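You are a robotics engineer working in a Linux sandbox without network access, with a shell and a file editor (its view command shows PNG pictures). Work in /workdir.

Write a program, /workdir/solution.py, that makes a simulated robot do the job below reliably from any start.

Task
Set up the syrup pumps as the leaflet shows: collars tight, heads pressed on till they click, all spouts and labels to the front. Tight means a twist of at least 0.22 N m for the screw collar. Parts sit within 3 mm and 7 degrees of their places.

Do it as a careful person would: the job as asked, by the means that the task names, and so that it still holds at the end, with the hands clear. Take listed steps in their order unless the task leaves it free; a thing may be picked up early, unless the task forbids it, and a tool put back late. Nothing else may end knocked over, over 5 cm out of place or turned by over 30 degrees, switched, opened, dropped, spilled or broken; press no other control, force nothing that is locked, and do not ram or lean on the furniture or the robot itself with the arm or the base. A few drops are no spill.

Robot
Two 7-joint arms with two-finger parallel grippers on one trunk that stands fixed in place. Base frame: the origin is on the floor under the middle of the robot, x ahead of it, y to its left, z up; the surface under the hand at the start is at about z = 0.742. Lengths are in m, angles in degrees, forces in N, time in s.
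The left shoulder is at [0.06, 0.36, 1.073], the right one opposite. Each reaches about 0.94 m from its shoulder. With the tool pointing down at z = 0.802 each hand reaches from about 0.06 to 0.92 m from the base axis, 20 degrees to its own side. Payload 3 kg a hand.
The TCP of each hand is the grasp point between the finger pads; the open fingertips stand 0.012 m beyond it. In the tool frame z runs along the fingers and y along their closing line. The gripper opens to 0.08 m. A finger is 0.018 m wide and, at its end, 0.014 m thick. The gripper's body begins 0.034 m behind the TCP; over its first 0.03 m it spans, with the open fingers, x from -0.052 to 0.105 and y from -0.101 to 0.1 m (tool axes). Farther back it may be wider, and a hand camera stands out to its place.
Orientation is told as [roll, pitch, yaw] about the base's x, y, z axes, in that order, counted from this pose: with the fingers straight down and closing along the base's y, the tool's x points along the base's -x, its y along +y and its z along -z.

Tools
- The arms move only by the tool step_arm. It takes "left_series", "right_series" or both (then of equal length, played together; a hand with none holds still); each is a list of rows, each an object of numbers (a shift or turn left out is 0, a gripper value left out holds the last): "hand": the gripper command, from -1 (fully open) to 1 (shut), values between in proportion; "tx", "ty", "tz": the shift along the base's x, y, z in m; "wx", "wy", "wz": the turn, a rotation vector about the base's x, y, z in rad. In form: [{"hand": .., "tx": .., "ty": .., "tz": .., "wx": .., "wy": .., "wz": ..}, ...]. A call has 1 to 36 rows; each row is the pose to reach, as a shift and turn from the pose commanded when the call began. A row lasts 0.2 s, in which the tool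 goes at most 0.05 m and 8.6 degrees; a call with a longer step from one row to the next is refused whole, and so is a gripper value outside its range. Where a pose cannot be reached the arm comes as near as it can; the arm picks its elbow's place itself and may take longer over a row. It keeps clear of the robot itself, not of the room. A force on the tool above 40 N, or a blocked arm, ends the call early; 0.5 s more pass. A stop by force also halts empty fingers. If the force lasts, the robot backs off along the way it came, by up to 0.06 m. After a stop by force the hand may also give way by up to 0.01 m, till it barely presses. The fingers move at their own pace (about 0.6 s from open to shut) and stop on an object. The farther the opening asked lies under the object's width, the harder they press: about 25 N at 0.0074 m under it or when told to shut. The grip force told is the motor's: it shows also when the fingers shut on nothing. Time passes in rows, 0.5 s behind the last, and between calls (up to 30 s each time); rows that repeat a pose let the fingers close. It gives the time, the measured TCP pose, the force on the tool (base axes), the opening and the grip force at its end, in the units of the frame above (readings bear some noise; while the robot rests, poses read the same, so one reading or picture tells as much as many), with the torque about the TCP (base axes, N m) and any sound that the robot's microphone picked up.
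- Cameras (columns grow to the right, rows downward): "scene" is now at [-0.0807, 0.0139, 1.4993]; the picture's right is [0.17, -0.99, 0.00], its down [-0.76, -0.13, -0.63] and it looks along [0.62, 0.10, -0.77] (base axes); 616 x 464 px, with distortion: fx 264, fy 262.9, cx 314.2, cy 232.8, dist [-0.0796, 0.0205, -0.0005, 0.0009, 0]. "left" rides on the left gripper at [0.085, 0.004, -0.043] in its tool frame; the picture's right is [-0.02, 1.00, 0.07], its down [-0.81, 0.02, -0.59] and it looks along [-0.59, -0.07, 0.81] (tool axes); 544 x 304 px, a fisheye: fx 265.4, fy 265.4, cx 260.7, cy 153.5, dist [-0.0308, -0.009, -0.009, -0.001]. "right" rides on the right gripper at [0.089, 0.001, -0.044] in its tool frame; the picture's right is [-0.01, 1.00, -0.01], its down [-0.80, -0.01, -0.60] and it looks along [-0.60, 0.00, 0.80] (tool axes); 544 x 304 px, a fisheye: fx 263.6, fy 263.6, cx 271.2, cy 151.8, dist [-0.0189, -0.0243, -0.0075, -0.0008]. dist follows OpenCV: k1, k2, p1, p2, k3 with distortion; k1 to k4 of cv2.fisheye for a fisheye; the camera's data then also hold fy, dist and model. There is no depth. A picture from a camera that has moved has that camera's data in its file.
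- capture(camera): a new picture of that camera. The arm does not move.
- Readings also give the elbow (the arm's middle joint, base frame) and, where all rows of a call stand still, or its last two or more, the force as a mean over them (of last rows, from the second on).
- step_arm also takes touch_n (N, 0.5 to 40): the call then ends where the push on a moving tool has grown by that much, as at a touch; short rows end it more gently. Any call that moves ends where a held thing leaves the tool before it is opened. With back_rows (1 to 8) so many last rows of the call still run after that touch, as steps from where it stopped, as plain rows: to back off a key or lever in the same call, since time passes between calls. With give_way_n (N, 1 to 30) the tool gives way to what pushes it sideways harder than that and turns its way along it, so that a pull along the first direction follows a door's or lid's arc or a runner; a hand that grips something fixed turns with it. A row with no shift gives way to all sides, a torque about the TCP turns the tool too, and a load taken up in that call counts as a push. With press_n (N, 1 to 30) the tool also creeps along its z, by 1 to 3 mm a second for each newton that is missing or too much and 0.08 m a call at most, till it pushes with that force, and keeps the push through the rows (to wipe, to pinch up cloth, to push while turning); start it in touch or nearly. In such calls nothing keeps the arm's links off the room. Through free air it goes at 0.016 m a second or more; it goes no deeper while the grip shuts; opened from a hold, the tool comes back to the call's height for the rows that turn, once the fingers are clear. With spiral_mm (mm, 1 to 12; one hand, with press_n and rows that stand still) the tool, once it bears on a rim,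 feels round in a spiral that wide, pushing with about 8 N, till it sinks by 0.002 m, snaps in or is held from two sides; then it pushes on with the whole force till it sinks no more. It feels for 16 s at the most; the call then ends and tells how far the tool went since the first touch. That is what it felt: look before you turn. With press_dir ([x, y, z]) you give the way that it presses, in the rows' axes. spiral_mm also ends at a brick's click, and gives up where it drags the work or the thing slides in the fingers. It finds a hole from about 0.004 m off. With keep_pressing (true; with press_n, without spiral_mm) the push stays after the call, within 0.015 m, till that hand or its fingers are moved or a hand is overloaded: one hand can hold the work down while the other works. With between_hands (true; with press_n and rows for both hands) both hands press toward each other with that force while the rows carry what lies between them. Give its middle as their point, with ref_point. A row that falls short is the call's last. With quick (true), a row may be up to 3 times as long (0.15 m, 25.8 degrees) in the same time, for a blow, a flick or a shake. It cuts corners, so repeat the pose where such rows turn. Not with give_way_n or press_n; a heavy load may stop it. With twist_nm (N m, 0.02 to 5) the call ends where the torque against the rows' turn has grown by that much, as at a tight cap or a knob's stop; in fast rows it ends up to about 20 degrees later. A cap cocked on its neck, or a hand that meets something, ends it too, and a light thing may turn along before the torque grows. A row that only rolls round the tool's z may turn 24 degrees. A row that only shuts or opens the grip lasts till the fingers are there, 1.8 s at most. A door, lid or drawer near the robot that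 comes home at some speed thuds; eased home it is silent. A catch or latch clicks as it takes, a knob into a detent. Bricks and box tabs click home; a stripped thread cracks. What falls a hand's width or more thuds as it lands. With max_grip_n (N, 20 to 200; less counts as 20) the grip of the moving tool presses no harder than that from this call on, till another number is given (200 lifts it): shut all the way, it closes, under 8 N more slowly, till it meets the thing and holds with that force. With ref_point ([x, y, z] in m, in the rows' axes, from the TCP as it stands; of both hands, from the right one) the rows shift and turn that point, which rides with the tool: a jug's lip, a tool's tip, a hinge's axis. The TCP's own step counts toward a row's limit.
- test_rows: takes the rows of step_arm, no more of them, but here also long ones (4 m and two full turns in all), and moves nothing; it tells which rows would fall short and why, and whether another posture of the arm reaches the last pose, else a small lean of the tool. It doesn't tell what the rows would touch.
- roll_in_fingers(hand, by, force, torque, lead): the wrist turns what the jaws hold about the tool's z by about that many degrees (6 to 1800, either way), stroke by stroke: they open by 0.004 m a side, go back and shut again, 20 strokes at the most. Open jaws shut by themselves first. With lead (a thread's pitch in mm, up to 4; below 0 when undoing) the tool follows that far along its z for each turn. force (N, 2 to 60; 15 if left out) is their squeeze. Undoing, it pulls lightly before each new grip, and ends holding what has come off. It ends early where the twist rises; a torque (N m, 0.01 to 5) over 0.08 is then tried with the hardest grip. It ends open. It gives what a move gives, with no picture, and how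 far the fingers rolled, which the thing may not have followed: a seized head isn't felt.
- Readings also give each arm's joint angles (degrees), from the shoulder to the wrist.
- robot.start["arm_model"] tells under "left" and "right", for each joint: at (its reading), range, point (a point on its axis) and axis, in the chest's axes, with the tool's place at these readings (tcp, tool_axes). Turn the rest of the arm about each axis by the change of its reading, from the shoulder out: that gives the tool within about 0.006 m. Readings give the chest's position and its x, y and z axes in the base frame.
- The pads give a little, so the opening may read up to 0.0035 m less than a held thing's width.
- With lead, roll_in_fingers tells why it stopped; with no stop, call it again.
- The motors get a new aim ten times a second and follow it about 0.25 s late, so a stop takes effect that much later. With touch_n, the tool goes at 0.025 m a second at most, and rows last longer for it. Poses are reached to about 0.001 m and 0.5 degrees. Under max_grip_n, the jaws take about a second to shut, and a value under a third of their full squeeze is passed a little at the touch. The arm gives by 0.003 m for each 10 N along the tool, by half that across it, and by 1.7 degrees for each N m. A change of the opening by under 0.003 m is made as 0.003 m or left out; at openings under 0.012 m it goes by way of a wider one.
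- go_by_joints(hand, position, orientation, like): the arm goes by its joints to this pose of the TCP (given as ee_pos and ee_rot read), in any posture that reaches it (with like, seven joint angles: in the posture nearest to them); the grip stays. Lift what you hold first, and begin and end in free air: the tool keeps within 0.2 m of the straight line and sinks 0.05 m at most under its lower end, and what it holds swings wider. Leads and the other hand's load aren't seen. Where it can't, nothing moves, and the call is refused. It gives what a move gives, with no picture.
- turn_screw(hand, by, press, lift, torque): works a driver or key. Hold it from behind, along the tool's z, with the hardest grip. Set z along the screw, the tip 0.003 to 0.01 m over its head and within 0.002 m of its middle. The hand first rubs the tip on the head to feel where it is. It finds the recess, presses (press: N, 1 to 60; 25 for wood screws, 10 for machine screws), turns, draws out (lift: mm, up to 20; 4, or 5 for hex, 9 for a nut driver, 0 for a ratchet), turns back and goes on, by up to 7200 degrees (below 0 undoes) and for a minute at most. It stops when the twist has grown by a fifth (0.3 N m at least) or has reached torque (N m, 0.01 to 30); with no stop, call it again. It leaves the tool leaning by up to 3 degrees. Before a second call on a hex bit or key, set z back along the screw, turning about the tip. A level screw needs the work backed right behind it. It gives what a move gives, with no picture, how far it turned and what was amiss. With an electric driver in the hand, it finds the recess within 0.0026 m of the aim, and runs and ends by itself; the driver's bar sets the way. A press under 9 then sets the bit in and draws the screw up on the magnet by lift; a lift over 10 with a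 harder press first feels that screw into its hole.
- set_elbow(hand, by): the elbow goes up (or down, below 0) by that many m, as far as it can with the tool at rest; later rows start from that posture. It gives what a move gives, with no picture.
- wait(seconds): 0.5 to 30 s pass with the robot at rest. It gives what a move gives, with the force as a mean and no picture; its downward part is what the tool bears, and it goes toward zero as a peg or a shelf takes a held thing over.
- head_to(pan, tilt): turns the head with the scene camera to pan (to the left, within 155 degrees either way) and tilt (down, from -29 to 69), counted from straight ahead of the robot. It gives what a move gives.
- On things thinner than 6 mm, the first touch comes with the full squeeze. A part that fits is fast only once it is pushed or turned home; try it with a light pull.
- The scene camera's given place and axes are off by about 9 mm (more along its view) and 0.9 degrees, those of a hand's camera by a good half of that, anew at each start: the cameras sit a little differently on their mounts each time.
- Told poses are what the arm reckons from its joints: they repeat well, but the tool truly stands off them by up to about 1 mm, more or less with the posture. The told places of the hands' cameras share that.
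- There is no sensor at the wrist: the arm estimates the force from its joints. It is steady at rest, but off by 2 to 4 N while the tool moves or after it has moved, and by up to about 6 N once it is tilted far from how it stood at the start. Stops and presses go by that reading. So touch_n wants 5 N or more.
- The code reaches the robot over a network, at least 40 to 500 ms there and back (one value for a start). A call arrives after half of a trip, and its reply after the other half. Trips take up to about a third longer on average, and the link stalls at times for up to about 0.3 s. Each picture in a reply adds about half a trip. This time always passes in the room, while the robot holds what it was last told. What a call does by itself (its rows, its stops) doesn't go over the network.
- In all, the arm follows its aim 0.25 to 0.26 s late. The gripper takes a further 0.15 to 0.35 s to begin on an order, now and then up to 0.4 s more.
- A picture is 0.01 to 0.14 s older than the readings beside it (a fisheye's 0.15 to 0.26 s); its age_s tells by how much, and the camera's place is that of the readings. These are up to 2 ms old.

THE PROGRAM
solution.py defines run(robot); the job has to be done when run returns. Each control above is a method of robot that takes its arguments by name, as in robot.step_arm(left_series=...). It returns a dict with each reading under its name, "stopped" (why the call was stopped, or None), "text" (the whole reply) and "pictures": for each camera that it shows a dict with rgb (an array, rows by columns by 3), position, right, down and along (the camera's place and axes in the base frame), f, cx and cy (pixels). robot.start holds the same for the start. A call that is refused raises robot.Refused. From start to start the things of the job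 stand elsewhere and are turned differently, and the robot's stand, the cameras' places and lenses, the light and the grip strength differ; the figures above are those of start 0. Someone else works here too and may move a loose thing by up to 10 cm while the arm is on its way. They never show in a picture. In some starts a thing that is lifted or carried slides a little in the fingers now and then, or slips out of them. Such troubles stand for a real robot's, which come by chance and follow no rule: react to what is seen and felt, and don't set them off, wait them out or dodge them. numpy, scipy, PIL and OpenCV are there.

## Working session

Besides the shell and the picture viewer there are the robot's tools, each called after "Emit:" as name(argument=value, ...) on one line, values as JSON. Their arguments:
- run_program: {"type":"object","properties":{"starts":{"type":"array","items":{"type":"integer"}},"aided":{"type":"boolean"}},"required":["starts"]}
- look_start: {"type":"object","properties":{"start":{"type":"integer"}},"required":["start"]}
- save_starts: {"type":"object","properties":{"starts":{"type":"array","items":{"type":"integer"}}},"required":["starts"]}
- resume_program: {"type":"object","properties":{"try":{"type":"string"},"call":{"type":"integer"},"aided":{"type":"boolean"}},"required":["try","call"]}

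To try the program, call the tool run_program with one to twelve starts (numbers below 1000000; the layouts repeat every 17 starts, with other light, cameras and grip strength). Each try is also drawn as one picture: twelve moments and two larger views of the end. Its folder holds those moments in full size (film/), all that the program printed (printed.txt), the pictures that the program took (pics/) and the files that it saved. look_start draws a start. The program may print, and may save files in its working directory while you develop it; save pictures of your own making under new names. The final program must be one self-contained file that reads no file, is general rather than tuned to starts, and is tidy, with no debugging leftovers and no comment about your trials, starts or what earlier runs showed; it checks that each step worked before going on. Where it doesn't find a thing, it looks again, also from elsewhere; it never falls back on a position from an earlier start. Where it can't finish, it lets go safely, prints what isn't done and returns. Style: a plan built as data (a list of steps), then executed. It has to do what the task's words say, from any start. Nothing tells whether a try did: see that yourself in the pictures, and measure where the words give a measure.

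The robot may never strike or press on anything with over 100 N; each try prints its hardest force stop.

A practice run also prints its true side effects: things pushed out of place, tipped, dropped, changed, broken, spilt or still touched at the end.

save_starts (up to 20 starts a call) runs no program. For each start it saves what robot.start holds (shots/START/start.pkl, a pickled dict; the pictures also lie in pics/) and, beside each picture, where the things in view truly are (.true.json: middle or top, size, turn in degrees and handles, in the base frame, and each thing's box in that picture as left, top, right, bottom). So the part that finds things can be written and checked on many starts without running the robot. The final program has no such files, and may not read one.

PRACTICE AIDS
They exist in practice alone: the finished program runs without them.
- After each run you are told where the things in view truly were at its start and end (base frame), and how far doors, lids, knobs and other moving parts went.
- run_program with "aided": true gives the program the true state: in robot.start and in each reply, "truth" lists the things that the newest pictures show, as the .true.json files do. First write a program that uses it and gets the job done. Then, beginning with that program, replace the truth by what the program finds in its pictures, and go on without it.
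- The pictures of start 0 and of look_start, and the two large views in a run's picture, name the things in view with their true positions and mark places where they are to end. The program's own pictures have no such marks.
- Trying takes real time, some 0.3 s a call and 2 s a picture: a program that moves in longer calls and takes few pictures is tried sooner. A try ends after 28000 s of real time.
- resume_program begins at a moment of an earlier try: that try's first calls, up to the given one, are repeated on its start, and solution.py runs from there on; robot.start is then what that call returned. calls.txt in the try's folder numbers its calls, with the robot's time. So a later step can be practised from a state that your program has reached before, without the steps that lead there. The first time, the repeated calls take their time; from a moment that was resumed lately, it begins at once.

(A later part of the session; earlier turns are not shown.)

```bash
cd /workdir && cat src/40_world.py
```

```text
# ---------------------------------------------------------------------------------------------- the work area

NOMINAL_TABLE, NOMINAL_SCALE = 0.742, 0.97
WORK_AREA = np.array([(0.2, -0.62), (1.02, 0.8)])

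# The things to find, with how many there are of each, in the order in which they are best told apart.
INVENTORY = {"bottle": 3, "stand": 1, "holder": 1, "board": 1, "trough": 1, "plate": 3, "stem": 3, "collar": 3,
             "head": 3}

# For each kind: the search grid (mm), the yaws to try, and the ways it can rest as (roll, pitch, mm above the table).
SEARCHES = {
    "rack foot": (8, range(-88, 92, 4), [(0, 0, 0)]),
    "leaflet foot": (8, range(-45, 48, 3), [(0, 0, 0)]),
    "stand": (8, range(-90, 90, 5), [(0, 0, 0)]),
    "holder": (5, range(-90, 90, 3), [(0, 0, 0)]),
    "board": (6, range(-90, 90, 5), [(0, 0, 0)]),
    "trough": (4, range(-90, 90, 3), [(0, 0, 0)]),
    "plate": (3, range(-90, 90, 10), [(0, 0, 5), (0, 90, 0), (0, 90, 15)]),
    "bottle": (6, range(0, 360, 10), [(0, 0, 0), (0, 90, 0)]),
    "stem": (4, range(0, 360, 6), [(0, 0, 6), (0, 83, 0), (0, 105, 0)]),
    "collar": (4, range(0, 180, 15), [(0, 0, 0), (0, 90, 0)]),
    "head": (3, range(0, 360, 5), [(0, 0, 0), (0, 0, 12), (0, 15, 0), (0, 15, 12), (0, -12, 12),
                                   (75, -7, 0), (-75, -7, 0), (180, 0, 0)]),
}

# The heights of the print on the front face and of a plain patch beside it (mm), and the turns that change nothing
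# but the print's place.
PRINTS = {"bottle": ((52, 80), (36, 44), [turn(Z, angle) for angle in (0, 90, 180, 270)]),
          "plate": ((21.5, 27.5), (31.5, 34.5), [pose(), turn(Z, 180), turn(X, 180), turn(Y, 180)])}

# The merits from which the rack and other things count as found in a search, and as confirmed by close views.
RACK_FOUND, FOUND, CONFIRMED = 0.38, 0.1, 0.22

# The share of a thing that has to show its colour, and the share of it that may look like the table.
COLOUR_SHARES = {"vivid": (0.08, 0.015), "white": (0.18, 0.14), "dark": (0.5, 0.015), "wood": (0.0, 0.05)}


class World:
    """What is known of the table and the things on it."""

    def __init__(self):
        self.table, self.table_slack, self.scale = NOMINAL_TABLE, 10 * MM, NOMINAL_SCALE
        self.outline = self.bare = None
        self.known = []

    def bodies(self, *kinds, but=()):
        return [body for body in self.known if (not kinds or body.kind in kinds) and body not in but]

    def new_body(self, kind):
        return Body(kind, shape_of(kind), shift(self.table * Z), self.scale, COLOURS[kind])

    def resize(self, factor, rise):
        for body in self.known:
            body.scale *= factor
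            body.pose = shift(((body.pose[2, 3] - self.table) * (factor - 1) + rise) * Z) @ body.pose
        self.scale *= factor
        self.table += rise

    def cloud(self, but=()):
        """Points all over the known things."""
        return np.vstack([np.empty((0, 3))] + [body.to_base(body.shape.cloud) for body in self.bodies(but=but)])

    def distance_field(self, but=()):
        """A function that tells how far points are from the table and from the things near them."""
        tree = KDTree(self.cloud(but)[::3])
        return lambda points: np.minimum(tree.query(points, distance_upper_bound=0.08)[0], points[..., 2] - self.table)

    def headroom(self, points, but=()):
        """How far each point lies above the height at which it can pass over everything near it."""
        def cells(places):
            return tuple(np.moveaxis((places[..., :2] / 0.01 + (50, 120)).astype(int).clip(0, 239), -1, 0))

        cloud = self.cloud(but)
        heights = np.full((240, 240), self.table + (0.125 if len(self.bodies("stem")) == 3 else 0.175))
        np.maximum.at(heights, cells(cloud), cloud[:, 2])
        return points[..., 2] - ndimage.maximum_filter(heights, 7)[cells(points)] - 0.02

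    def resting(self, body, roll, pitch, height):
        """The body's pose when it rests this way over the base's origin."""
        tipped = body.at(turn(Y, pitch) @ turn(X, roll))
        lowest = tipped.corners[:, 2].min()
        return shift((*-tipped.middle[:2], self.table + height * MM * body.scale - lowest)) @ tipped.pose

    def toppled(self, body):
        """The body once it has tipped onto the likeliest face on which it can lie on the table."""
        faces, down = body.shape.resting_faces, -body.pose[2, :3]
        tipped = body.turned(swing(faces[np.argmax(faces @ (*down, 10)), :3], down), body.shape.middle)
        return body.at(shift((self.table - tipped.corners[:, 2].min()) * Z) @ tipped.pose)

    def sunk(self, body):
        return body.corners[:, 2].min() < self.table - 4.5 * MM

    def settle(self, body, views, others):
        """As fit, for a roughly found thing at rest. It stands level or lies flat unless it clearly does not."""
        def overlap(trial):
            points = trial.to_base(trial.shape.cloud) + 2.5 * MM * Z
            return -min(other.distance(points).min(initial=0) for other in others)

        if body.kind not in SEATS:
            return fit(body, views, others, LEVEL_SLACK, (20, 20, 14, *FAR))
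        level = fit(body, views, others, LEVEL_SLACK, FAR[1:])
        tipped = body.at(body.pose)
        free = fit(tipped, views, others, FREE_SLACK, FAR[2:])
        before, after = body.corners[:, 2], tipped.corners[:, 2]
        changed = np.abs(after - before).max() > (6 * MM if after.min() < before.min() - 2.5 * MM else 4 * MM)
        clearly = free > level + 0.08 and (changed or level < 0.25) and overlap(tipped) < overlap(body) + 3 * MM
        if body.on_a_face and (self.sunk(tipped) or not clearly):
            return level
        flat, merits = self.toppled(tipped), {tipped: free}
        if flat.matches(tipped, 8 * MM):
            merits[flat] = fit(flat, views, others, LEVEL_SLACK, FAR[3:])
        best = flat if merits.get(flat, -1) > 0.65 * free and overlap(flat) < 1.5 * MM else tipped
        body.pose = best.pose
        return merits[best]

    def find_table(self, views):
        """Notes the outline of the table top, and points in the midst of its bare stretches."""
        grid = np.stack(np.meshgrid(np.arange(0.1, 1.3, 0.01), np.arange(-0.8, 1.0, 0.01), [self.table]), -1)[:, :, 0]
        bare = ndimage.binary_opening(colour_volume(views, "table", [], grid) > 0.15, np.ones((5, 5)))
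        patches = ndimage.label(bare)[0]
        large = (np.bincount(patches.ravel()) > 200)[patches] & bare
        if not large.any():
            raise Trouble("the table top is not in sight")
        self.outline = ConvexHull(grid[large, :2]).equations
        self.bare = grid[ndimage.distance_transform_edt(large) > 3]

    def inside_table(self, points, front=True):
        """How far each point lies within the table's edges, with or without the edge that faces the robot."""
        edges = self.outline[front | (self.outline[:, 0] > -0.7)]
        return -(points[..., :2] @ edges[:, :2].T + edges[:, 2]).max(-1)

    def off_the_walls(self, tools):
        """At which of the poses the hand and the wrist keep away from whatever stands round the table."""
        return self.inside_table(tip_and_wrist(tools), front=False).min(0) > 0.05

    def free_places(self, body):
        """Poses in which the body can be put down with room round it: upright, or lying as it does."""
        cloud = self.cloud(but=[body])[::7]
        apart = np.linalg.norm(self.bare[:, None, :2] - cloud[:, :2], axis=2) - 0.06 * (cloud[:, 2] > self.table + 0.04)
        room = np.minimum(apart.min(1), self.inside_table(self.bare)) - body.shape.radius
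        merit = np.minimum(room, 0.04) - 0.15 * np.linalg.norm(self.bare[:, :2] - (0.52, 0), axis=1)
        spots = []
        for point in self.bare[np.argsort(-merit)]:
            if len(spots) < 5 and all(np.linalg.norm(point - spot) > 0.07 for spot in spots):
                spots.append(point)
        rests = [self.resting(body, *SEARCHES[body.kind][2][body.kind == "stem"][:2], 0)]
        if body.pose[2, 2] < 0.8:
            rests.append(shift(body.middle * (-1, -1, 0)) @ self.toppled(body).pose)
        return [shift(spot * (1, 1, 0)) @ turn(Z, yaw) @ rest
                for spot in spots for yaw in range(0, 360, 30) for rest in rests]

    def candidates(self, kind, views, count, region=WORK_AREA, but=()):
        """The places on the table where the colours suggest a thing of this kind."""
        body, (cell, yaws, rests) = self.new_body(kind), SEARCHES[kind]
        rests = [self.resting(body, *rest) for rest in rests]
        found = search(body, rests, yaws, views, self.bodies(but=but), region, cell * MM)
        chosen = []
        for trial in (body.at(place) for _, place in found):
            crowd = sum(gap_between(trial.pose, other.pose)[0] < 0.03 for other in chosen)
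            if len(chosen) < count and crowd < min(len(rests), 4) and self.inside_table(trial.middle) > -0.01:
                chosen.append(trial)
        return with_look_alikes(chosen)

    def leaning_places(self, kind, views, region, but=()):
        """The places where the views suggest a thing of this kind that need not rest flat."""
        others, corners = self.bodies(but=but), np.column_stack([region, self.table + np.array([-0.002, 0.2])])
        trials = with_look_alikes(tumbled(self.new_body(kind), views, others, *corners))
        for trial in trials:
            fit(trial, nearest_views(views, trial, others), others, 2 * FREE_SLACK, FAR)
            if kind in ("plate", "collar") and trial.pose[2, 2] < 0:
                trial.pose = trial.turned(turn(X, 180), trial.shape.middle).pose
        return [trial for trial in trials if not self.sunk(trial)]

    def stock_places(self, kind, views, but=()):
        """The places in the stem stand or the plate holder where a thing of this kind may be."""
        body = self.new_body(kind)
        if kind == "stem":
            return [body.at(stand.pose @ shift(np.array([0, y, STAND_FOOT]) * MM * self.scale))
                    for stand in self.bodies("stand") for y in (-STAND_PITCH, 0, STAND_PITCH)]
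        places = [holder.pose @ shift(np.array([0, y, HOLDER_FOOT]) * MM * self.scale)
                  for holder in self.bodies("holder") for y in range(-96, 97, 8)]
        if kind != "plate" or not places:
            return []
        scores = colour_contrast(body, places, views, self.bodies(but=but))
        return [body.at(places[i]) for i in np.flatnonzero(scores > 0.4 * scores.max())]

    def seat_pose(self, kind, base, bay):
        """Where a part belongs: upright on its base, and turned like the rack."""
        seat, rack = SEATS[kind], self.bodies("rack")[0]
        y = BAYS[bay] if base.kind == "rack" else 0.0
        point = base.to_base(np.array([seat.x, y, seat.z]) * MM)
        if base.kind == "stem":
            point[:2] = base.to_base(SEATS["head"].z * MM * Z)[:2]
        return pose(rack.pose[:3, :3], point)

    def seat_places(self, kind, but=()):
        """The seats into which a part of this kind may have fallen."""
        bases = self.bodies(SEATS[kind].base, but=but) if kind in SEATS else []
        return [self.new_body(kind).at(self.seat_pose(kind, base, bay))
                for base in bases for bay in range(3 if base.kind == "rack" else 1)]

    def best_of(self, trials, views, count=1, but=()):
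        """Fits the trials to the views and returns the best ones that don't overlap anything."""
        others, merits, chosen = self.bodies(but=but), {}, []
        for trial in trials:
            near = nearest_views(views, trial, others)
            edges = self.settle(trial, near, others) * (1 if trial.on_a_face else 0.85)
            merits[trial] = edges * np.sqrt(max(colour_contrast(trial, [trial.pose], near, others)[0], 0))
        for trial in sorted(trials, key=merits.get, reverse=True):
            inner = probe_points(trial, 6 * MM)[0]
            if (merits[trial] > max([FOUND] + [0.5 * merits[best] for best in chosen]) and not self.sunk(trial)
                    and all(np.mean(other.distance(inner) < -2 * MM) < 0.2 for other in others
                            if (trial.kind, other.kind) != ("stem", "bottle") or trial.pose[2, 2] < 0.9)
                    and all(np.mean(other.distance(inner) < 2 * MM) < 0.2 for other in chosen)):
                chosen.append(trial)
        return chosen[:count]

    def gather(self, kind, views):
        """Adds those things of this kind that are not known yet, as far as the views show them."""
        for attempt in range(INVENTORY[kind] + 1):
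            missing = INVENTORY[kind] - len(self.bodies(kind))
            if missing:
                elsewhere = self.candidates(kind, views, 6 + 4 * missing) if attempt else []
                self.known += self.best_of(self.stock_places(kind, views) + elsewhere, views, missing)

    def start_from(self, rack, views):
        """Calibrates from scratch on this guess of the rack's place; returns how well the views then agree."""
        self.table, self.scale, self.known = rack.pose[2, 3], rack.scale, [rack.at(rack.pose)]
        for view in views:
            view.wobble, view.mount.error = np.zeros(6), pose()
        calibrate(self, views, self.known, (20, 14, 10, 7, 5, 4, 3))
        return fit(self.known[0], views, [], STILL_SLACK, (3, 3))

    def find_rack(self, views):
        """Forgets all things and looks for the rack."""
        self.table, self.table_slack, self.scale, self.known = NOMINAL_TABLE, 10 * MM, NOMINAL_SCALE, []
        learn_table_tint(views, self.table)
        self.find_table(views)
        offsets = [shift(np.array([x, y, 0]) * MM) @ turn(Z, yaw)
                   for x in (-28, 0, 28) for y in (-28, 0, 28) for yaw in (-8, 8, 180)]
        guesses = [self.new_body("rack").at(foot.pose @ offset)
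                   for foot in self.candidates("rack foot", views, 5) for offset in offsets]
        merits = {rack: self.start_from(rack, views) for rack in guesses}
        if not merits or self.start_from(max(merits, key=merits.get), views) < RACK_FOUND:
            raise Trouble("the rack is not in sight")

    def find_leaflet(self, views):
        """Looks for the leaflet anew. It stands behind the rack and has a size of its own."""
        others = self.bodies(but=self.bodies("leaflet"))
        region = np.array([(self.bodies("rack")[0].pose[0, 3] + 0.05, -0.3), (1.15, 0.8)])
        trials = [replace(self.new_body("leaflet"), pose=foot.pose, scale=scale)
                  for foot in self.candidates("leaflet foot", views, 3, region, self.bodies("leaflet"))
                  for scale in np.arange(0.88, 1.14, 0.04)]
        merits = [fit(trial, nearest_views(views, trial, others), others, 4 * LEVEL_SLACK, (24, 24, 16, 16, 10, 8))
                  for trial in trials]
        if trials and max(merits) > 0.5:
            self.known = others + [trials[np.argmax(merits)]]

    def tint_of(self, body, views, but=()):
        points, others = probe_points(body, 6 * MM, 200)[0], self.bodies(but=[body, *but])
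        logs = np.vstack([colour_logs(view.sample(view.image, view.project(points)[0]))[view.unhidden(points, others)]
                          - view.mount.table_tint for view in nearest_views(views, body, others)])
        strongest = np.argsort(np.linalg.norm(logs[:, :2], axis=1))[len(logs) * 2 // 5:]
        return np.median(logs[strongest], axis=0) if len(logs) else np.zeros(3)

    def tell_flavours(self, three, views):
        for body in three:
            body.tint = self.tint_of(body, views)
        for body, flavour in zip(three, flavours_of([body.tint for body in three])):
            body.flavour = flavour

    def find_again(self, part, views, radius):
        """Looks for the part round its last place, and for whatever else is gone there; returns if it is found."""
        region = np.clip([part.middle[:2] - radius, part.middle[:2] + radius], *WORK_AREA)

        def within(body):
            return np.all(body.middle[:2] == np.clip(body.middle[:2], *region))

        gone = [body for body in filter(within, self.bodies(*INVENTORY, but=[part]))
                if not body.fast and seems_gone(body, views, self.bodies(but=[body]), lenient=True)]
        queue, found = sorted([part, *gone], key=lambda body: body.kind in SEATS), {}
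        while queue:
            body, kind = queue[0], queue[0].kind
            trials = list(filter(within, [body.at(body.pose), *self.seat_places(kind, queue)]))
            trials += self.stock_places(kind, views, queue) + self.candidates(kind, views, 12, region, queue)
            count = sum(other.kind == kind for other in queue)
            best = self.best_of(trials, views, count, queue)
            trials = [new for new in self.leaning_places(kind, views, region, queue) if not any(map(new.matches, best))]
            found[body] = self.best_of(best + trials, views, count, queue)
            if body.tint is not None:
                found[body].sort(key=lambda trial: np.linalg.norm(self.tint_of(trial, views, queue) - body.tint))
            if found[body]:
                body.pose, body.lost = found[body][0].pose, False
            queue.pop(0).steady = False
        return bool(found[part])

    def open_points(self, body):
        """Points on the body that no other thing encloses."""
        points = body.to_base(body.shape.cloud[::len(body.shape.cloud) // 60])
        free = np.min([other.distance(points) for other in self.bodies(but=[body])], axis=0) > 0
        return points[free] if free.sum() > 3 else points

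    def confirm(self, body, views):
        """Whether the views show the body where it is thought to be; if so, they refine its pose a little."""
        others, still, moved = self.bodies(but=[body]), body.at(body.pose), body.at(body.pose)
        merit, single = fit(still, views, others, STILL_SLACK, NEAR), len(views) == 1
        if merit < CONFIRMED / (1 + single) or seems_gone(still, views, others, lenient=single):
            return False
        if self.settle(moved, views, others) > merit + 0.15 and not still.matches(moved, 7 * MM):
            return False
        body.pose = still.pose
        return True

    def remeasure(self, body, views, lenient=False):
        """Fits a body that may have moved or tipped by a little; returns whether the views show it."""
        def shown(merit):
            return merit > CONFIRMED and not seems_gone(seen, views, others, lenient)

        others, seen = self.bodies(but=[body]), body.at(body.pose)
        body.steady = shown(self.settle(seen, views, others))
        if not body.steady:
            seen.pose = body.pose
            body.steady = shown(fit(seen, views, others, FREE_SLACK, (24, 20, *FAR)) - (0 if body.fast else 0.15))
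        if body.steady:
            body.pose = seen.pose
        return body.steady


def seems_gone(body, views, others, lenient):
    """Whether the body's place shows too little of its colour or too much bare table; lenient allows for glare."""
    points, (least, bare) = probe_points(body, 6 * MM, 400)[0], COLOUR_SHARES[body.colour]
    if lenient:
        least, bare = 0.6 * least, bare + 0.11
    sights = [(view, view.project(points)[0], view.unhidden(points, others)) for view in views]
    own, table = (np.concatenate([view.sample(view.colours[colour], pixels)[seen] for view, pixels, seen in sights])
                  for colour in (body.colour, "table"))
    return own.sum() < least * (len(own) - 30) or table.sum() > bare * max(len(table), 200)


def faces_of(body):
    """The body turned in each way that changes nothing but the place of its print."""
    return [body.turned(rotation, body.shape.middle) for rotation in PRINTS[body.kind][2]]


def print_patches(body):
    """Grids of points on the body's print, and on a plain patch of the same face."""
    grids = [np.meshgrid(body.shape.low[0] / MM, np.linspace(-17, 17, 68), np.linspace(*heights, 6))
             for heights in PRINTS[body.kind][:2]]
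    return body.to_base(np.moveaxis(grids, 1, -1)[:, :, 0] * MM)


def label_score(view, colours, seen):
    """A label is paler than the bottle beside it."""
    vivid = np.linalg.norm((colour_logs(colours) - view.mount.table_tint)[..., :2] - 0.1, axis=-1)
    printed, plain = np.average(vivid, (1, 2), seen)
    return rises(printed / plain, 1, 0.5)


def lettering_score(colours):
    """Letters show as stripes along their line."""
    line = np.log(colours[0, ..., 2] + 20).mean(1)
    fine, coarse = (ndimage.gaussian_filter1d(line, blur, mode="nearest") for blur in (1.5, 6))
    return rises(np.std(fine - coarse), 0.015, 0.042)


def print_score(body, views, others):
    """How surely the print is where the model has it (0 to 1); unseen, it is less likely to be upside down."""
    points, weight = print_patches(body), 0.2
    total = weight * (0.5 if body.pose[2, 2] > -0.5 else 0.3)
    for view in views:
        sight = view.eye - points[0].mean((0, 1))
        clarity = (-unit(sight) @ body.pose[:3, 0] - 0.38) / np.linalg.norm(sight)
        if clarity > 0:
            seen = view.unhidden(points.reshape(-1, 3), others, 1.5 * MM).reshape(points.shape[:-1])
            if seen.mean((1, 2)).min() > (0.9 if body.kind == "plate" else 0.6):
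                colours = view.sample(view.image, view.project(points)[0])
                score = lettering_score(colours) if body.kind == "plate" else label_score(view, colours, seen)
                total, weight = total + clarity * score, weight + clarity
    return total / weight


def flavours_of(tints, margin=0.0):
    """Berry is the reddest of three tints, and honey the yellower and brighter of the other two.

    Returns None if they don't differ by the margin."""
    red, yellow = np.dot(tints, (1, -1, 0)), np.dot(tints, (-1, 0.5, 0.75))
    berry = np.argmax(red)
    maple, honey = (i for i in np.argsort(yellow) if i != berry)
    if min(red[berry] - red[maple], red[berry] - red[honey], yellow[honey] - yellow[maple]) < margin:
        return None
    names = {berry: "berry", maple: "maple", honey: "honey"}
    return [names[i] for i in range(3)]


def leaflet_panel(leaflet, rows=60, columns=160):
    """A grid of points over the leaflet's last panel, which shows the station from above."""
    across, up = np.meshgrid(np.linspace(24, -230, columns), np.linspace(0.32, 0.01, rows))
    return leaflet.to_base(np.stack([144 * up, across, 265 * up], -1) * MM)


def read_leaflet(leaflet, view):
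    """The flavours from left to right, or None if the drawing does not show clearly."""
    logs = colour_logs(view.sample(view.image, view.project(leaflet_panel(leaflet))[0]))
    logs -= np.median(logs[logs[..., 2] > np.percentile(logs[..., 2], 70)], axis=0)
    patches, _ = ndimage.label(ndimage.binary_opening(logs[..., 2] < -0.3, np.ones((5, 5))))
    ink = patches == 1 + np.bincount(patches[15:-15, 45:-45].ravel(), minlength=2)[1:].argmax()
    rows, columns = np.flatnonzero(ink.sum(1) > 36), np.flatnonzero(ink.sum(0) > 24)
    if ink[:, [0, -1]].any() or not (35 < len(rows) < 58 and 62 < len(columns) < 90):
        return None
    bottles = logs[rows[len(rows) // 12:len(rows) * 5 // 12]][:, columns[5:-5]]
    tints = []
    for bottle in np.array_split(bottles, 3, axis=1):
        strength = np.linalg.norm(bottle[..., :2], axis=-1) * np.exp(bottle[..., 2])
        tints.append(bottle[strength >= np.percentile(strength, 80)].mean(0))
    return flavours_of(tints, margin=0.25)
```

```bash
cd /workdir && cat src/70_handling.py src/80_plan.py
```

```text
# ---------------------------------------------------------------------------------------------- handling

@dataclass(frozen=True)
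class Seat:
    """How a kind of part sits on the thing under it. Lengths are in mm."""
    base: str
    x: float
    z: float
    spins: tuple        # turns about the vertical that leave it right
    rim: float          # how far above the seat it can first meet something
    leeway: float       # up to this height above the seat it has gone in
    askew: float = 6.5  # by how many degrees it may seem to be turned


ANY_SPIN = tuple(range(0, 360, 30))
SEATS = {
    "trough": Seat("rack", TRAY_X, FLOOR, (0, 180), 8, 2.7),
    "plate": Seat("rack", SLOT_X, FLOOR, (0,), 14, 4),
    "bottle": Seat("rack", POCKET_X, FLOOR, (0,), 33, 4),
    "stem": Seat("bottle", 0, 11, ANY_SPIN, 109, 4),
    "collar": Seat("stem", 0, 103, ANY_SPIN, 60, 12),
    "head": Seat("stem", 0, 144, (0,), 17, 8.5, askew=3),
}
STEM_TOP, THREAD_PITCH, THREAD_TRAVEL, UPSIDE_DOWN_PROUD = 155.0, 3.0, 7.5, 14.5
PLACE_TOLERANCE, TIGHT = 3 * MM, 0.22
CLINGING_FORCE, CLICK_FORCE = 8, 30

# The offsets from which a part feels for its seat, one after the other.
OFFSETS = [0 * X, 0 * X, *directions(Z, 2.2 * MM * Y, (0, 120, 240, 180, 300, 60))]

# How far a load may be expected to lie off in the fingers, and how it may have slid (mm) and swung in them.
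IN_HAND_SLACK = np.array([1 * MM, 0.1 * MM, 1 * MM, 0.003, 0.01, 0.003])
SLIDES = [(0, angle) for angle in (0, -8, 8, -17, 17, -30, 30)] + [(slide, 0) for slide in (7, 14, 21, 28)]


class Hands:
    """Takes parts, seats them, screws and presses."""

    def __init__(self, rig):
        self.rig, self.world, self.planner = rig, rig.world, rig.planner
        self.origin = None      # where the latest part was taken

    def sits(self, part, goal):
        """Whether the part is in its seat."""
        seat, offset = SEATS[part.kind], part.pose[:3, 3] - goal[:3, 3]
        if seat.spins == ANY_SPIN:
            offset = part.to_base(part.shape.high * Z) - part.at(goal).to_base(part.shape.high * Z)
            angle = angle_between(part.pose[:3, 2], Z)
        else:
            angle = min(gap_between(part.pose, goal @ turn(Z, spin))[1] for spin in seat.spins)
        return (np.linalg.norm(offset[:2]) < PLACE_TOLERANCE and -10 * MM < offset[2] < seat.leeway * MM
                and angle < seat.askew)

    @staticmethod
    def standoff(part, tool):
        """The shift back along the tool that brings the fingertips clear of the part."""
        local = apply(inverse(tool), part.to_base(part.shape.cloud))
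        return shift((local[np.abs(local[:, 0]) < 0.03, 2].min(initial=0.0) - (FINGERTIP + 12) * MM) * Z)

    @staticmethod
    def shut(part, arm, grip):
        """Shuts the fingers on the part, which they centre and square up."""
        arm.set_opening(0)
        if not grip.width * (0.6 if grip.rough else 1) - 4.5 * MM < arm.opening < grip.width + 2.5 * MM:
            part.lost = True
            raise Trouble(f"the fingers did not close on the {part.kind}")
        slip = (inverse(part.pose @ grip.tool) @ arm.pose)[:3, 3] * (1, 0, 1)
        arm.load, arm.grip = part, replace(grip, tool=grip.tool @ shift(slip))

    def take(self, part, arm, grip):
        """Takes the part, after a look from just above it that it is still there."""
        back = self.standoff(part, part.pose @ grip.tool) @ shift(-0.02 * grip.rough * Z)
        opening = self.planner.opening_for(part, part.pose @ grip.tool, grip.width)
        with self.planner.trying(part.pose @ grip.tool):
            self.rig.travel(arm, part.pose @ grip.tool @ back, opening)
            if not self.world.confirm(part, [arm.picture()]):
                raise Trouble(f"the {part.kind} is no longer where it was")
            self.origin = part.pose
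            arm.creep(part.pose @ grip.tool)
            self.shut(part, arm, grip)
        if grip.rough:
            arm.move(arm.pose @ back)

    def hand_over(self, first, second):
        """Passes the load from the arm of the first leg to that of the second."""
        giver, taker, part = first.arm, second.arm, first.arm.load
        approach = second.grip.tool @ shift(-0.08 * Z)
        self.rig.travel(giver, first.place @ giver.grip.tool)
        self.measure_load(giver)
        giver.move(first.place @ giver.grip.tool)
        self.rig.travel(taker, part.pose @ approach, second.grip.width + 4 * LEAST_GAP, alone=False)
        self.measure_load(giver, doubt=0.04, views=[taker.picture()])
        with self.planner.trying(first.place @ first.grip.tool):
            if room_between(giver.grip, second.grip) < 0:
                raise Trouble(f"the {part.kind} has turned too far in the fingers")
            taker.move(part.pose @ approach)
            taker.creep(part.pose @ second.grip.tool)
            self.shut(part, taker, second.grip)
        self.let_go(giver, giver.grip.width + 3 * LEAST_GAP)
        giver.move(giver.pose @ shift(-0.05 * Z))

    def measure_load(self, arm, doubt=0.17, views=()):
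        """Finds how the load lies in the fingers. It counts as slid or swung if that fits better by the doubt."""
        part, views, tool = arm.load, [arm.picture(), *views], arm.pose
        others = self.world.bodies(but=[part]) + [views[0].fingers]
        lever = np.eye(6)
        lever[:3, 3:] = np.cross(part.pose[:3, 3] - tool[:3, 3], np.eye(3))
        spread = lever @ np.kron(np.eye(2), tool[:3, :3]) * IN_HAND_SLACK
        if part.kind == "head" or arm.grip.rough:
            spread[:, [3, 5]] *= 10
        slack, held = spread @ spread.T, part.at(part.pose)
        merit = fit(held, views, others, slack, (5, 4, 4, 3, 3), stray=0.4 * MM)
        merits, trust = ({}, 0) if arm.has_closed_in else ({held: merit}, merit)
        downward = tool[2, 1] * tool[:3, 1] - Z
        for slide, angle in SLIDES:
            slid = part.at(shift(slide * MM * downward) @ tool @ turn(Y, angle) @ inverse(tool) @ part.pose)
            merit = fit(slid, views, others, 9 * slack, (15, 11, 8, 6, 4, 3, 3), stray=0.4 * MM)
            distance, swung = gap_between(slid.pose @ arm.grip.tool, tool)
            merits[slid] = merit - doubt - swung / 300 - 50 * distance * trust
        part.pose = max(merits, key=merits.get).pose
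        arm.grip = replace(arm.grip, tool=inverse(part.pose) @ tool, width=min(arm.grip.width, arm.opening + 3 * MM))

    def carry(self, arm, place):
        """Lifts the load, higher if it has slid, brings it over the place and sees how it lies in the fingers."""
        arm.move(self.rig.skyway(arm, place @ arm.grip.tool)[0])
        if arm.has_closed_in:
            self.measure_load(arm)
        self.rig.cross(arm, place @ arm.grip.tool)
        self.measure_load(arm)

    def lower(self, arm, goal):
        """Lowers the load till it sits at the goal, feeling round in a spiral where it bears on a rim.

        A head only gets a light push there, as stirring the stem would work the collar loose."""
        part, seat = arm.load, SEATS[arm.load.kind]
        deep_enough = goal[2, 3] + seat.leeway * MM * part.scale + arm.grip.drop / 1.5
        height = seat.rim * MM * part.scale + 12 * MM
        self.carry(arm, shift(height * Z) @ goal)
        with self.planner.trying(goal @ arm.grip.tool):
            for offset in OFFSETS:
                seated = shift(offset) @ goal @ arm.grip.tool
                if clearance(shift(arm.grip.drop * Z) @ seated, arm.grip.width, self.world.cloud([part])) < -2 * MM:
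                    raise Trouble(f"the {part.kind} has slid too far in the fingers")
                self.rig.descend(arm, shift(height * Z) @ seated)
                arm.creep(shift(height * Z) @ seated)
                touched = arm.feel(shift((arm.grip.drop or -2 * MM) * Z) @ seated)
                on_rim = touched and (arm.grip.drop or part.pose[2, 3] > deep_enough)
                if on_rim and part.kind == "head":
                    arm.press_down(10)
                elif on_rim:
                    arm.spiral()
                if part.pose[2, 3] < deep_enough:
                    return
                arm.move(shift(6 * MM * Z) @ arm.pose)
                self.measure_load(arm, doubt=0.04)
                height = part.pose[2, 3] - goal[2, 3]
            raise Trouble(f"the {part.kind} does not go into its seat")

    def let_go(self, arm, opening=None):
        """Opens the fingers and draws them back from the load.

        They are rocked loose if a pad clings to it; at a bottle's thin wall that need not show as a pull."""
        part, arm.load = arm.load, None
        opening = opening or self.planner.opening_for(part, arm.pose, max(arm.opening, arm.grip.width))
        arm.set_opening(opening)
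        for again, (axis, angle) in enumerate([(Z, 3), (Y, 3), (Z, 5), (Y, 5)]):
            pull = abs(arm.reading("wrist_force") @ arm.pose[:3, 1])
            if arm.opening < opening - 4 * MM or pull > CLINGING_FORCE or (part.kind == "bottle" and not again):
                arm.follow([arm.aim @ turn(axis, angle * step) for step in (1, 2, 3, 2, 1, 0, -1, -2, -3, -2, -1, 0)])
        arm.move(arm.pose @ self.standoff(part, arm.pose))

    def set_down(self, arm, place):
        """Lowers the load onto the table at the place and lets it go."""
        part = arm.load
        self.carry(arm, place)
        self.rig.descend(arm, shift(25 * MM * Z) @ place @ arm.grip.tool)
        arm.feel(shift(-1.5 * MM * Z) @ place @ arm.grip.tool)
        self.let_go(arm)
        part.pose, part.steady = place, False

    def put_down(self, arm):
        """Puts the load back where it was taken or on a free place, or else on whatever is under it."""
        part, arm.grip = arm.load, replace(arm.grip, drop=0.0)
        places = [self.origin, *self.world.free_places(part)]
        costs = self.planner.costs(part, places, [arm.grip])[self.rig.arms.index(arm), :, 0]
        costs[0] += -2 if self.origin[2, 2] > 0.99 and not arm.grip.rough else np.inf
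        with suppress(Trouble):
            if np.isinf(costs.min()):
                self.rig.travel(arm, shift((places[1] - part.pose)[:3, 3] * (1, 1, 0)) @ arm.pose)
            elif costs.argmin():
                self.set_down(arm, places[costs.argmin()])
            else:
                self.lower(arm, self.origin)
                self.let_go(arm)
                part.pose = self.origin
        if arm.load is not None:
            arm.feel(shift((self.world.table - arm.pose[2, 3]) * Z) @ arm.pose)
            self.let_go(arm)

    def bring(self, part, goal):
        """Brings the part to its seat, or to where it can be taken in a better grip. A head is pressed on at once."""
        legs, seated = self.planner.legs(part, [goal @ turn(Z, spin) for spin in SEATS[part.kind].spins])
        self.take(part, legs[0].arm, legs[0].grip)
        if len(legs) > 1:
            self.hand_over(*legs)
        arm, place, clicks = legs[-1].arm, legs[-1].place, self.rig.link.clicks
        if not seated:
            self.set_down(arm, place)
            return
        self.lower(arm, place)
        if part.kind == "head":
            arm.press_down(CLICK_FORCE)
            part.fast, part.steady = self.rig.link.clicks > clicks, False
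        self.let_go(arm)
        if part.kind == "head" and not part.fast:
            self.press(part, place)
        part.pose = pose(place[:3, :3], (*part.pose[:2, 3], place[2, 3]))

    @staticmethod
    def upright_tool(arm, point):
        """The pose straight down at the point that leaves the wrist in the middle of its range."""
        tools = [shift(point) @ turn(Z, yaw) @ DOWN for yaw in range(0, 360, 15)]
        return tools[np.argmin(np.abs(np.degrees(arm.kinematics.solve(tools)[0][:, 6]) - WRIST_MIDDLE))]

    def stand_over(self, point, opening):
        """Brings the TCP of the handier arm to the point, straight from above; returns that arm."""
        arm = max(self.rig.arms, key=lambda arm: arm.spare([self.upright_tool(arm, point)])[0])
        self.rig.travel(arm, self.upright_tool(arm, point), opening)
        return arm

    @staticmethod
    def run_down(arm, point):
        """Rolls the collar between the fingers till the twist rises, for five turns at most."""
        for _ in range(10):
            arm.move(pose(arm.pose[:3, :3], point + THREAD_PITCH * MM / 2 * Z))
            reply = arm.command("roll_in_fingers", hand=arm.side, by=180, force=15, torque=0.4, lead=THREAD_PITCH)
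            if reply["stopped"]:
                return

    @staticmethod
    def sound(arm, depth):
        """The height of what the fingertips meet within this depth under them."""
        tool = arm.aim
        touched, height = arm.feel(shift(-depth * Z) @ tool), arm.pose[2, 3] - FINGERTIP * MM - REBOUND
        arm.move(tool)
        if not touched:
            raise Trouble("the fingertips met nothing")
        return height

    @staticmethod
    def wind_up(arm):
        """Grips the collar and turns on till it is well tight or the fingers slip; returns the twist that it bore.

        The torque reading has an offset, which is taken in the same turn with the fingers open."""
        opening, idle = arm.opening, arm.roll(4, 1.5)
        arm.set_opening(0)
        gripped = arm.roll(2, 3.5)
        while len(gripped) < 16 and np.mean(gripped[-2:]) - np.mean(idle) < 2.5 * TIGHT:
            gripped += arm.roll(1, 3.5)
        arm.set_opening(opening)
        return ndimage.uniform_filter1d(gripped, 6).max() - np.mean(idle + arm.roll(4, 1.5))

    def tighten(self, collar, stem):
        """Runs the collar down its thread, feels that it is down, and winds it tight, with the palm over the stem."""
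        point = stem.to_base(STEM_TOP * MM * Z) - (PALM - 2) * MM * Z
        point[:2] = (point + collar.middle)[:2] / 2
        down = shift((*point[:2], self.world.seat_pose("collar", stem, 0)[2, 3] - THREAD_TRAVEL * MM * collar.scale))
        opening = 2 * collar.shape.high[0] * collar.scale + 12 * MM
        arm = self.stand_over(point + THREAD_PITCH * MM / 2 * Z, opening)
        self.run_down(arm, point)
        arm.move(self.upright_tool(arm, point + 28 * MM * Z))
        arm.set_opening(24 * MM)
        proud = self.sound(arm, 31 * MM) - collar.at(down).corners[:, 2].max()
        if proud > UPSIDE_DOWN_PROUD * MM * collar.scale:
            collar.pose = shift((proud + collar.shape.high[2] * collar.scale) * Z) @ down @ turn(X, 180)
        if proud > THREAD_PITCH * MM:
            raise Trouble("the collar's thread does not take")
        collar.pose, collar.fast, stem.fast = down, True, True
        arm.set_opening(opening)
        for margin in (0.05, 0.03, 0.01):
            arm.move(self.upright_tool(arm, point))
            if self.wind_up(arm) > TIGHT + margin:
                return
        raise Trouble("the collar does not come tight")

    def press(self, head, goal):
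        """Presses the head home and level with the shut fingertips, less hard if it has clicked already."""
        top = head.at(goal).to_base(head.shape.high * Z)
        arm, clicks = self.stand_over(top + (FINGERTIP + 22) * MM * Z, opening=0), self.rig.link.clicks
        tool = arm.aim
        if not arm.feel(shift(-28 * MM * Z) @ tool):
            head.fast = False
            raise Trouble("the head was not felt")
        arm.press_down(CLICK_FORCE - 10 * head.fast)
        head.fast |= self.rig.link.clicks > clicks
        arm.move(tool)
        if self.sound(arm, 28 * MM) > top[2] + 2.5 * MM and not head.fast:
            raise Trouble("the head does not click")
        head.pose, head.fast = shift(goal[:3, 3]) @ turn(Z, heading(head.pose[:3, 0])), True

    def turn_spout(self, head, goal):
        """Turns a head that is fast on its stem to the front, by its knob."""
        knob, opening = head.to_base((head.shape.high - 1.5 * MM) * Z), 2 * head.shape.high[0] + 14 * MM
        ways = [[shift(knob) @ turn(Z, heading(place[:3, 0]) + side) @ DOWN for place in (head.pose, goal)]
                for side in (0, 180)]
        arm, (start, end) = max(itertools.product(self.rig.arms, ways), key=lambda way: way[0].spare(way[1]).min())
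        self.rig.travel(arm, start, opening)
        arm.set_opening(0)
        arm.move(end)
        arm.set_opening(opening)


# ---------------------------------------------------------------------------------------------- the plan

ATTEMPTS = 14
SETBACKS = (Trouble, ValueError, IndexError)    # the last two where the pictures leave nothing to compute with
PUMP = ("bottle", "stem", "collar", "head")


@dataclass(frozen=True)
class Step:
    action: str         # the Job method that does it
    kind: str
    bay: int = 1        # counted from the left
    flavour: str = None

    def __str__(self):
        return f"{self.action} the {self.flavour + ' ' if self.flavour else ''}{self.kind} (bay {self.bay + 1})"

    def builds_on(self, earlier):
        return self.bay == earlier.bay and (self.kind == earlier.kind or {self.kind, earlier.kind} <= set(PUMP))


def make_plan(order):
    """The leaflet's steps, for the flavours in this order from left to right."""
    plan = [Step("seat", "trough")]
    plan += [Step("seat", kind, bay, flavour) for kind in ("plate", "bottle") for bay, flavour in enumerate(order)]
    plan += [Step("seat", "stem", bay) for bay in range(3)]
    plan += [Step(action, "collar", bay) for bay in range(3) for action in ("seat", "tighten")]
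    plan += [Step(action, "head", bay) for action in ("seat", "press") for bay in range(3)]
    plan += [replace(step, action="check") for step in plan if step.action == "seat" and step.kind not in PUMP[1:3]]
    return plan


class Job:
    """Carries out the steps of a plan, each with its check and its retries."""

    def __init__(self, rig):
        self.rig, self.world, self.hands = rig, rig.world, Hands(rig)
        self.chosen = {}

    def prepare(self):
        """Surveys the table and reads the leaflet, from other places if that fails; returns the plan."""
        for aside in ((0, 0, 0), (0.06, 0.08, 0), (-0.06, -0.08, 0), (-0.06, 0.08, 0.03)):
            try:
                self.rig.survey(aside)
                return make_plan(self.rig.read_order())
            except SETBACKS as trouble:
                print(f"survey: {trouble}")
        raise Impasse("The table could not be surveyed.")

    def part(self, kind, bay, flavour=None):
        """The part that is meant for this bay; of parts that are alike, the one nearest to the robot goes first."""
        if kind == "rack":
            return self.world.bodies("rack")[0]
        if (kind, bay) not in self.chosen:
            self.rig.take_stock([], [kind])
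            free = [body for body in self.world.bodies(kind, but=self.chosen.values()) if body.flavour == flavour]
            if not free:
                raise Impasse(f"no {kind} was found for bay {bay + 1}")
            self.chosen[kind, bay] = min(free, key=lambda body: body.middle[0])
        return self.chosen[kind, bay]

    def goal(self, step):
        """Where the step's part belongs, after a fresh look at its base if that may have moved."""
        base = self.part(SEATS[step.kind].base, step.bay)
        if not base.steady:
            self.rig.locate(base)
        return self.world.seat_pose(step.kind, base, step.bay)

    def seat(self, step):
        """Whether the part is seen in its seat or has clicked there; else it is worked on, and looked at again."""
        part = self.part(step.kind, step.bay, step.flavour)
        goal, views = self.goal(step), self.rig.locate(part)
        if part.kind in PRINTS:
            self.rig.find_print(part, views)
        if self.hands.sits(part, goal):
            return True
        if not part.fast:
            self.hands.bring(part, goal)
            return part.fast
        if part.kind != "head":
            raise Impasse(f"the {part.kind} is fast, but not in its place")
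        self.hands.turn_spout(part, goal)
        self.hands.press(part, goal)
        part.pose, part.steady = goal, False
        return False

    def check(self, step):
        """Sees that later steps have left the part in its seat, or else seats it again."""
        self.part(step.kind, step.bay, step.flavour).steady = False
        return self.seat(step)

    def tighten(self, step):
        bottle, stem, collar = (self.part(kind, step.bay) for kind in ("bottle", "stem", "collar"))
        if not (collar.steady or self.seat(step)):
            return False
        bottle.fast = True
        self.hands.tighten(collar, stem)
        stem.steady = False
        views = self.rig.locate(stem)
        for part in (bottle, collar):
            self.world.remeasure(part, views)
        return True

    def press(self, step):
        head = self.part("head", step.bay)
        if not (head.fast or head.steady or self.seat(step)):
            return False
        self.hands.press(head, self.goal(step))
        return True

    def recover(self, step):
        """Frees the hands, and trusts no place that the step may have changed."""
        for kind in (step.kind, SEATS[step.kind].base):
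            if (kind, step.bay) in self.chosen:
                self.chosen[kind, step.bay].steady = False
        self.free_hands()

    def free_hands(self):
        for arm in self.rig.arms:
            with suppress(*SETBACKS):
                if arm.load is not None:
                    self.hands.put_down(arm)
                else:
                    arm.set_opening(min(arm.opening + 8 * MM, FULL_OPENING))

    def carry_out(self, step):
        """Whether the step got done. It is given up at the second impasse."""
        impasses = 0
        for _ in range(ATTEMPTS):
            try:
                if getattr(self, step.action)(step):
                    return True
            except SETBACKS as trouble:
                print(f"{step}: {trouble}")
                self.recover(step)
                impasses += isinstance(trouble, Impasse)
                if impasses == 2:
                    break
        return False

    def execute(self, plan):
        """Does the steps in their order and strikes them off the plan.

        A step that fails is put off, with those that build on it: first till the other parts of its kind are out
        of the way, then till the end."""
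        rounds = [list(steps) for _, steps in itertools.groupby(plan, key=lambda step: step.kind)]
        for step in [step for steps in rounds for step in 2 * steps] + plan:
            if step in plan and not any(map(step.builds_on, plan[:plan.index(step)])) and self.carry_out(step):
                plan.remove(step)


def run(robot):
    rig = Rig(robot)
    job = Job(rig)
    undone = ["the whole job"]
    try:
        undone = job.prepare()
        job.execute(undone)
    except SETBACKS as trouble:
        print(trouble)
    finally:
        job.free_hands()
        with suppress(*SETBACKS):
            rig.park()
        print("Not done: " + "; ".join(map(str, undone)) if undone else "All steps are done.")
```

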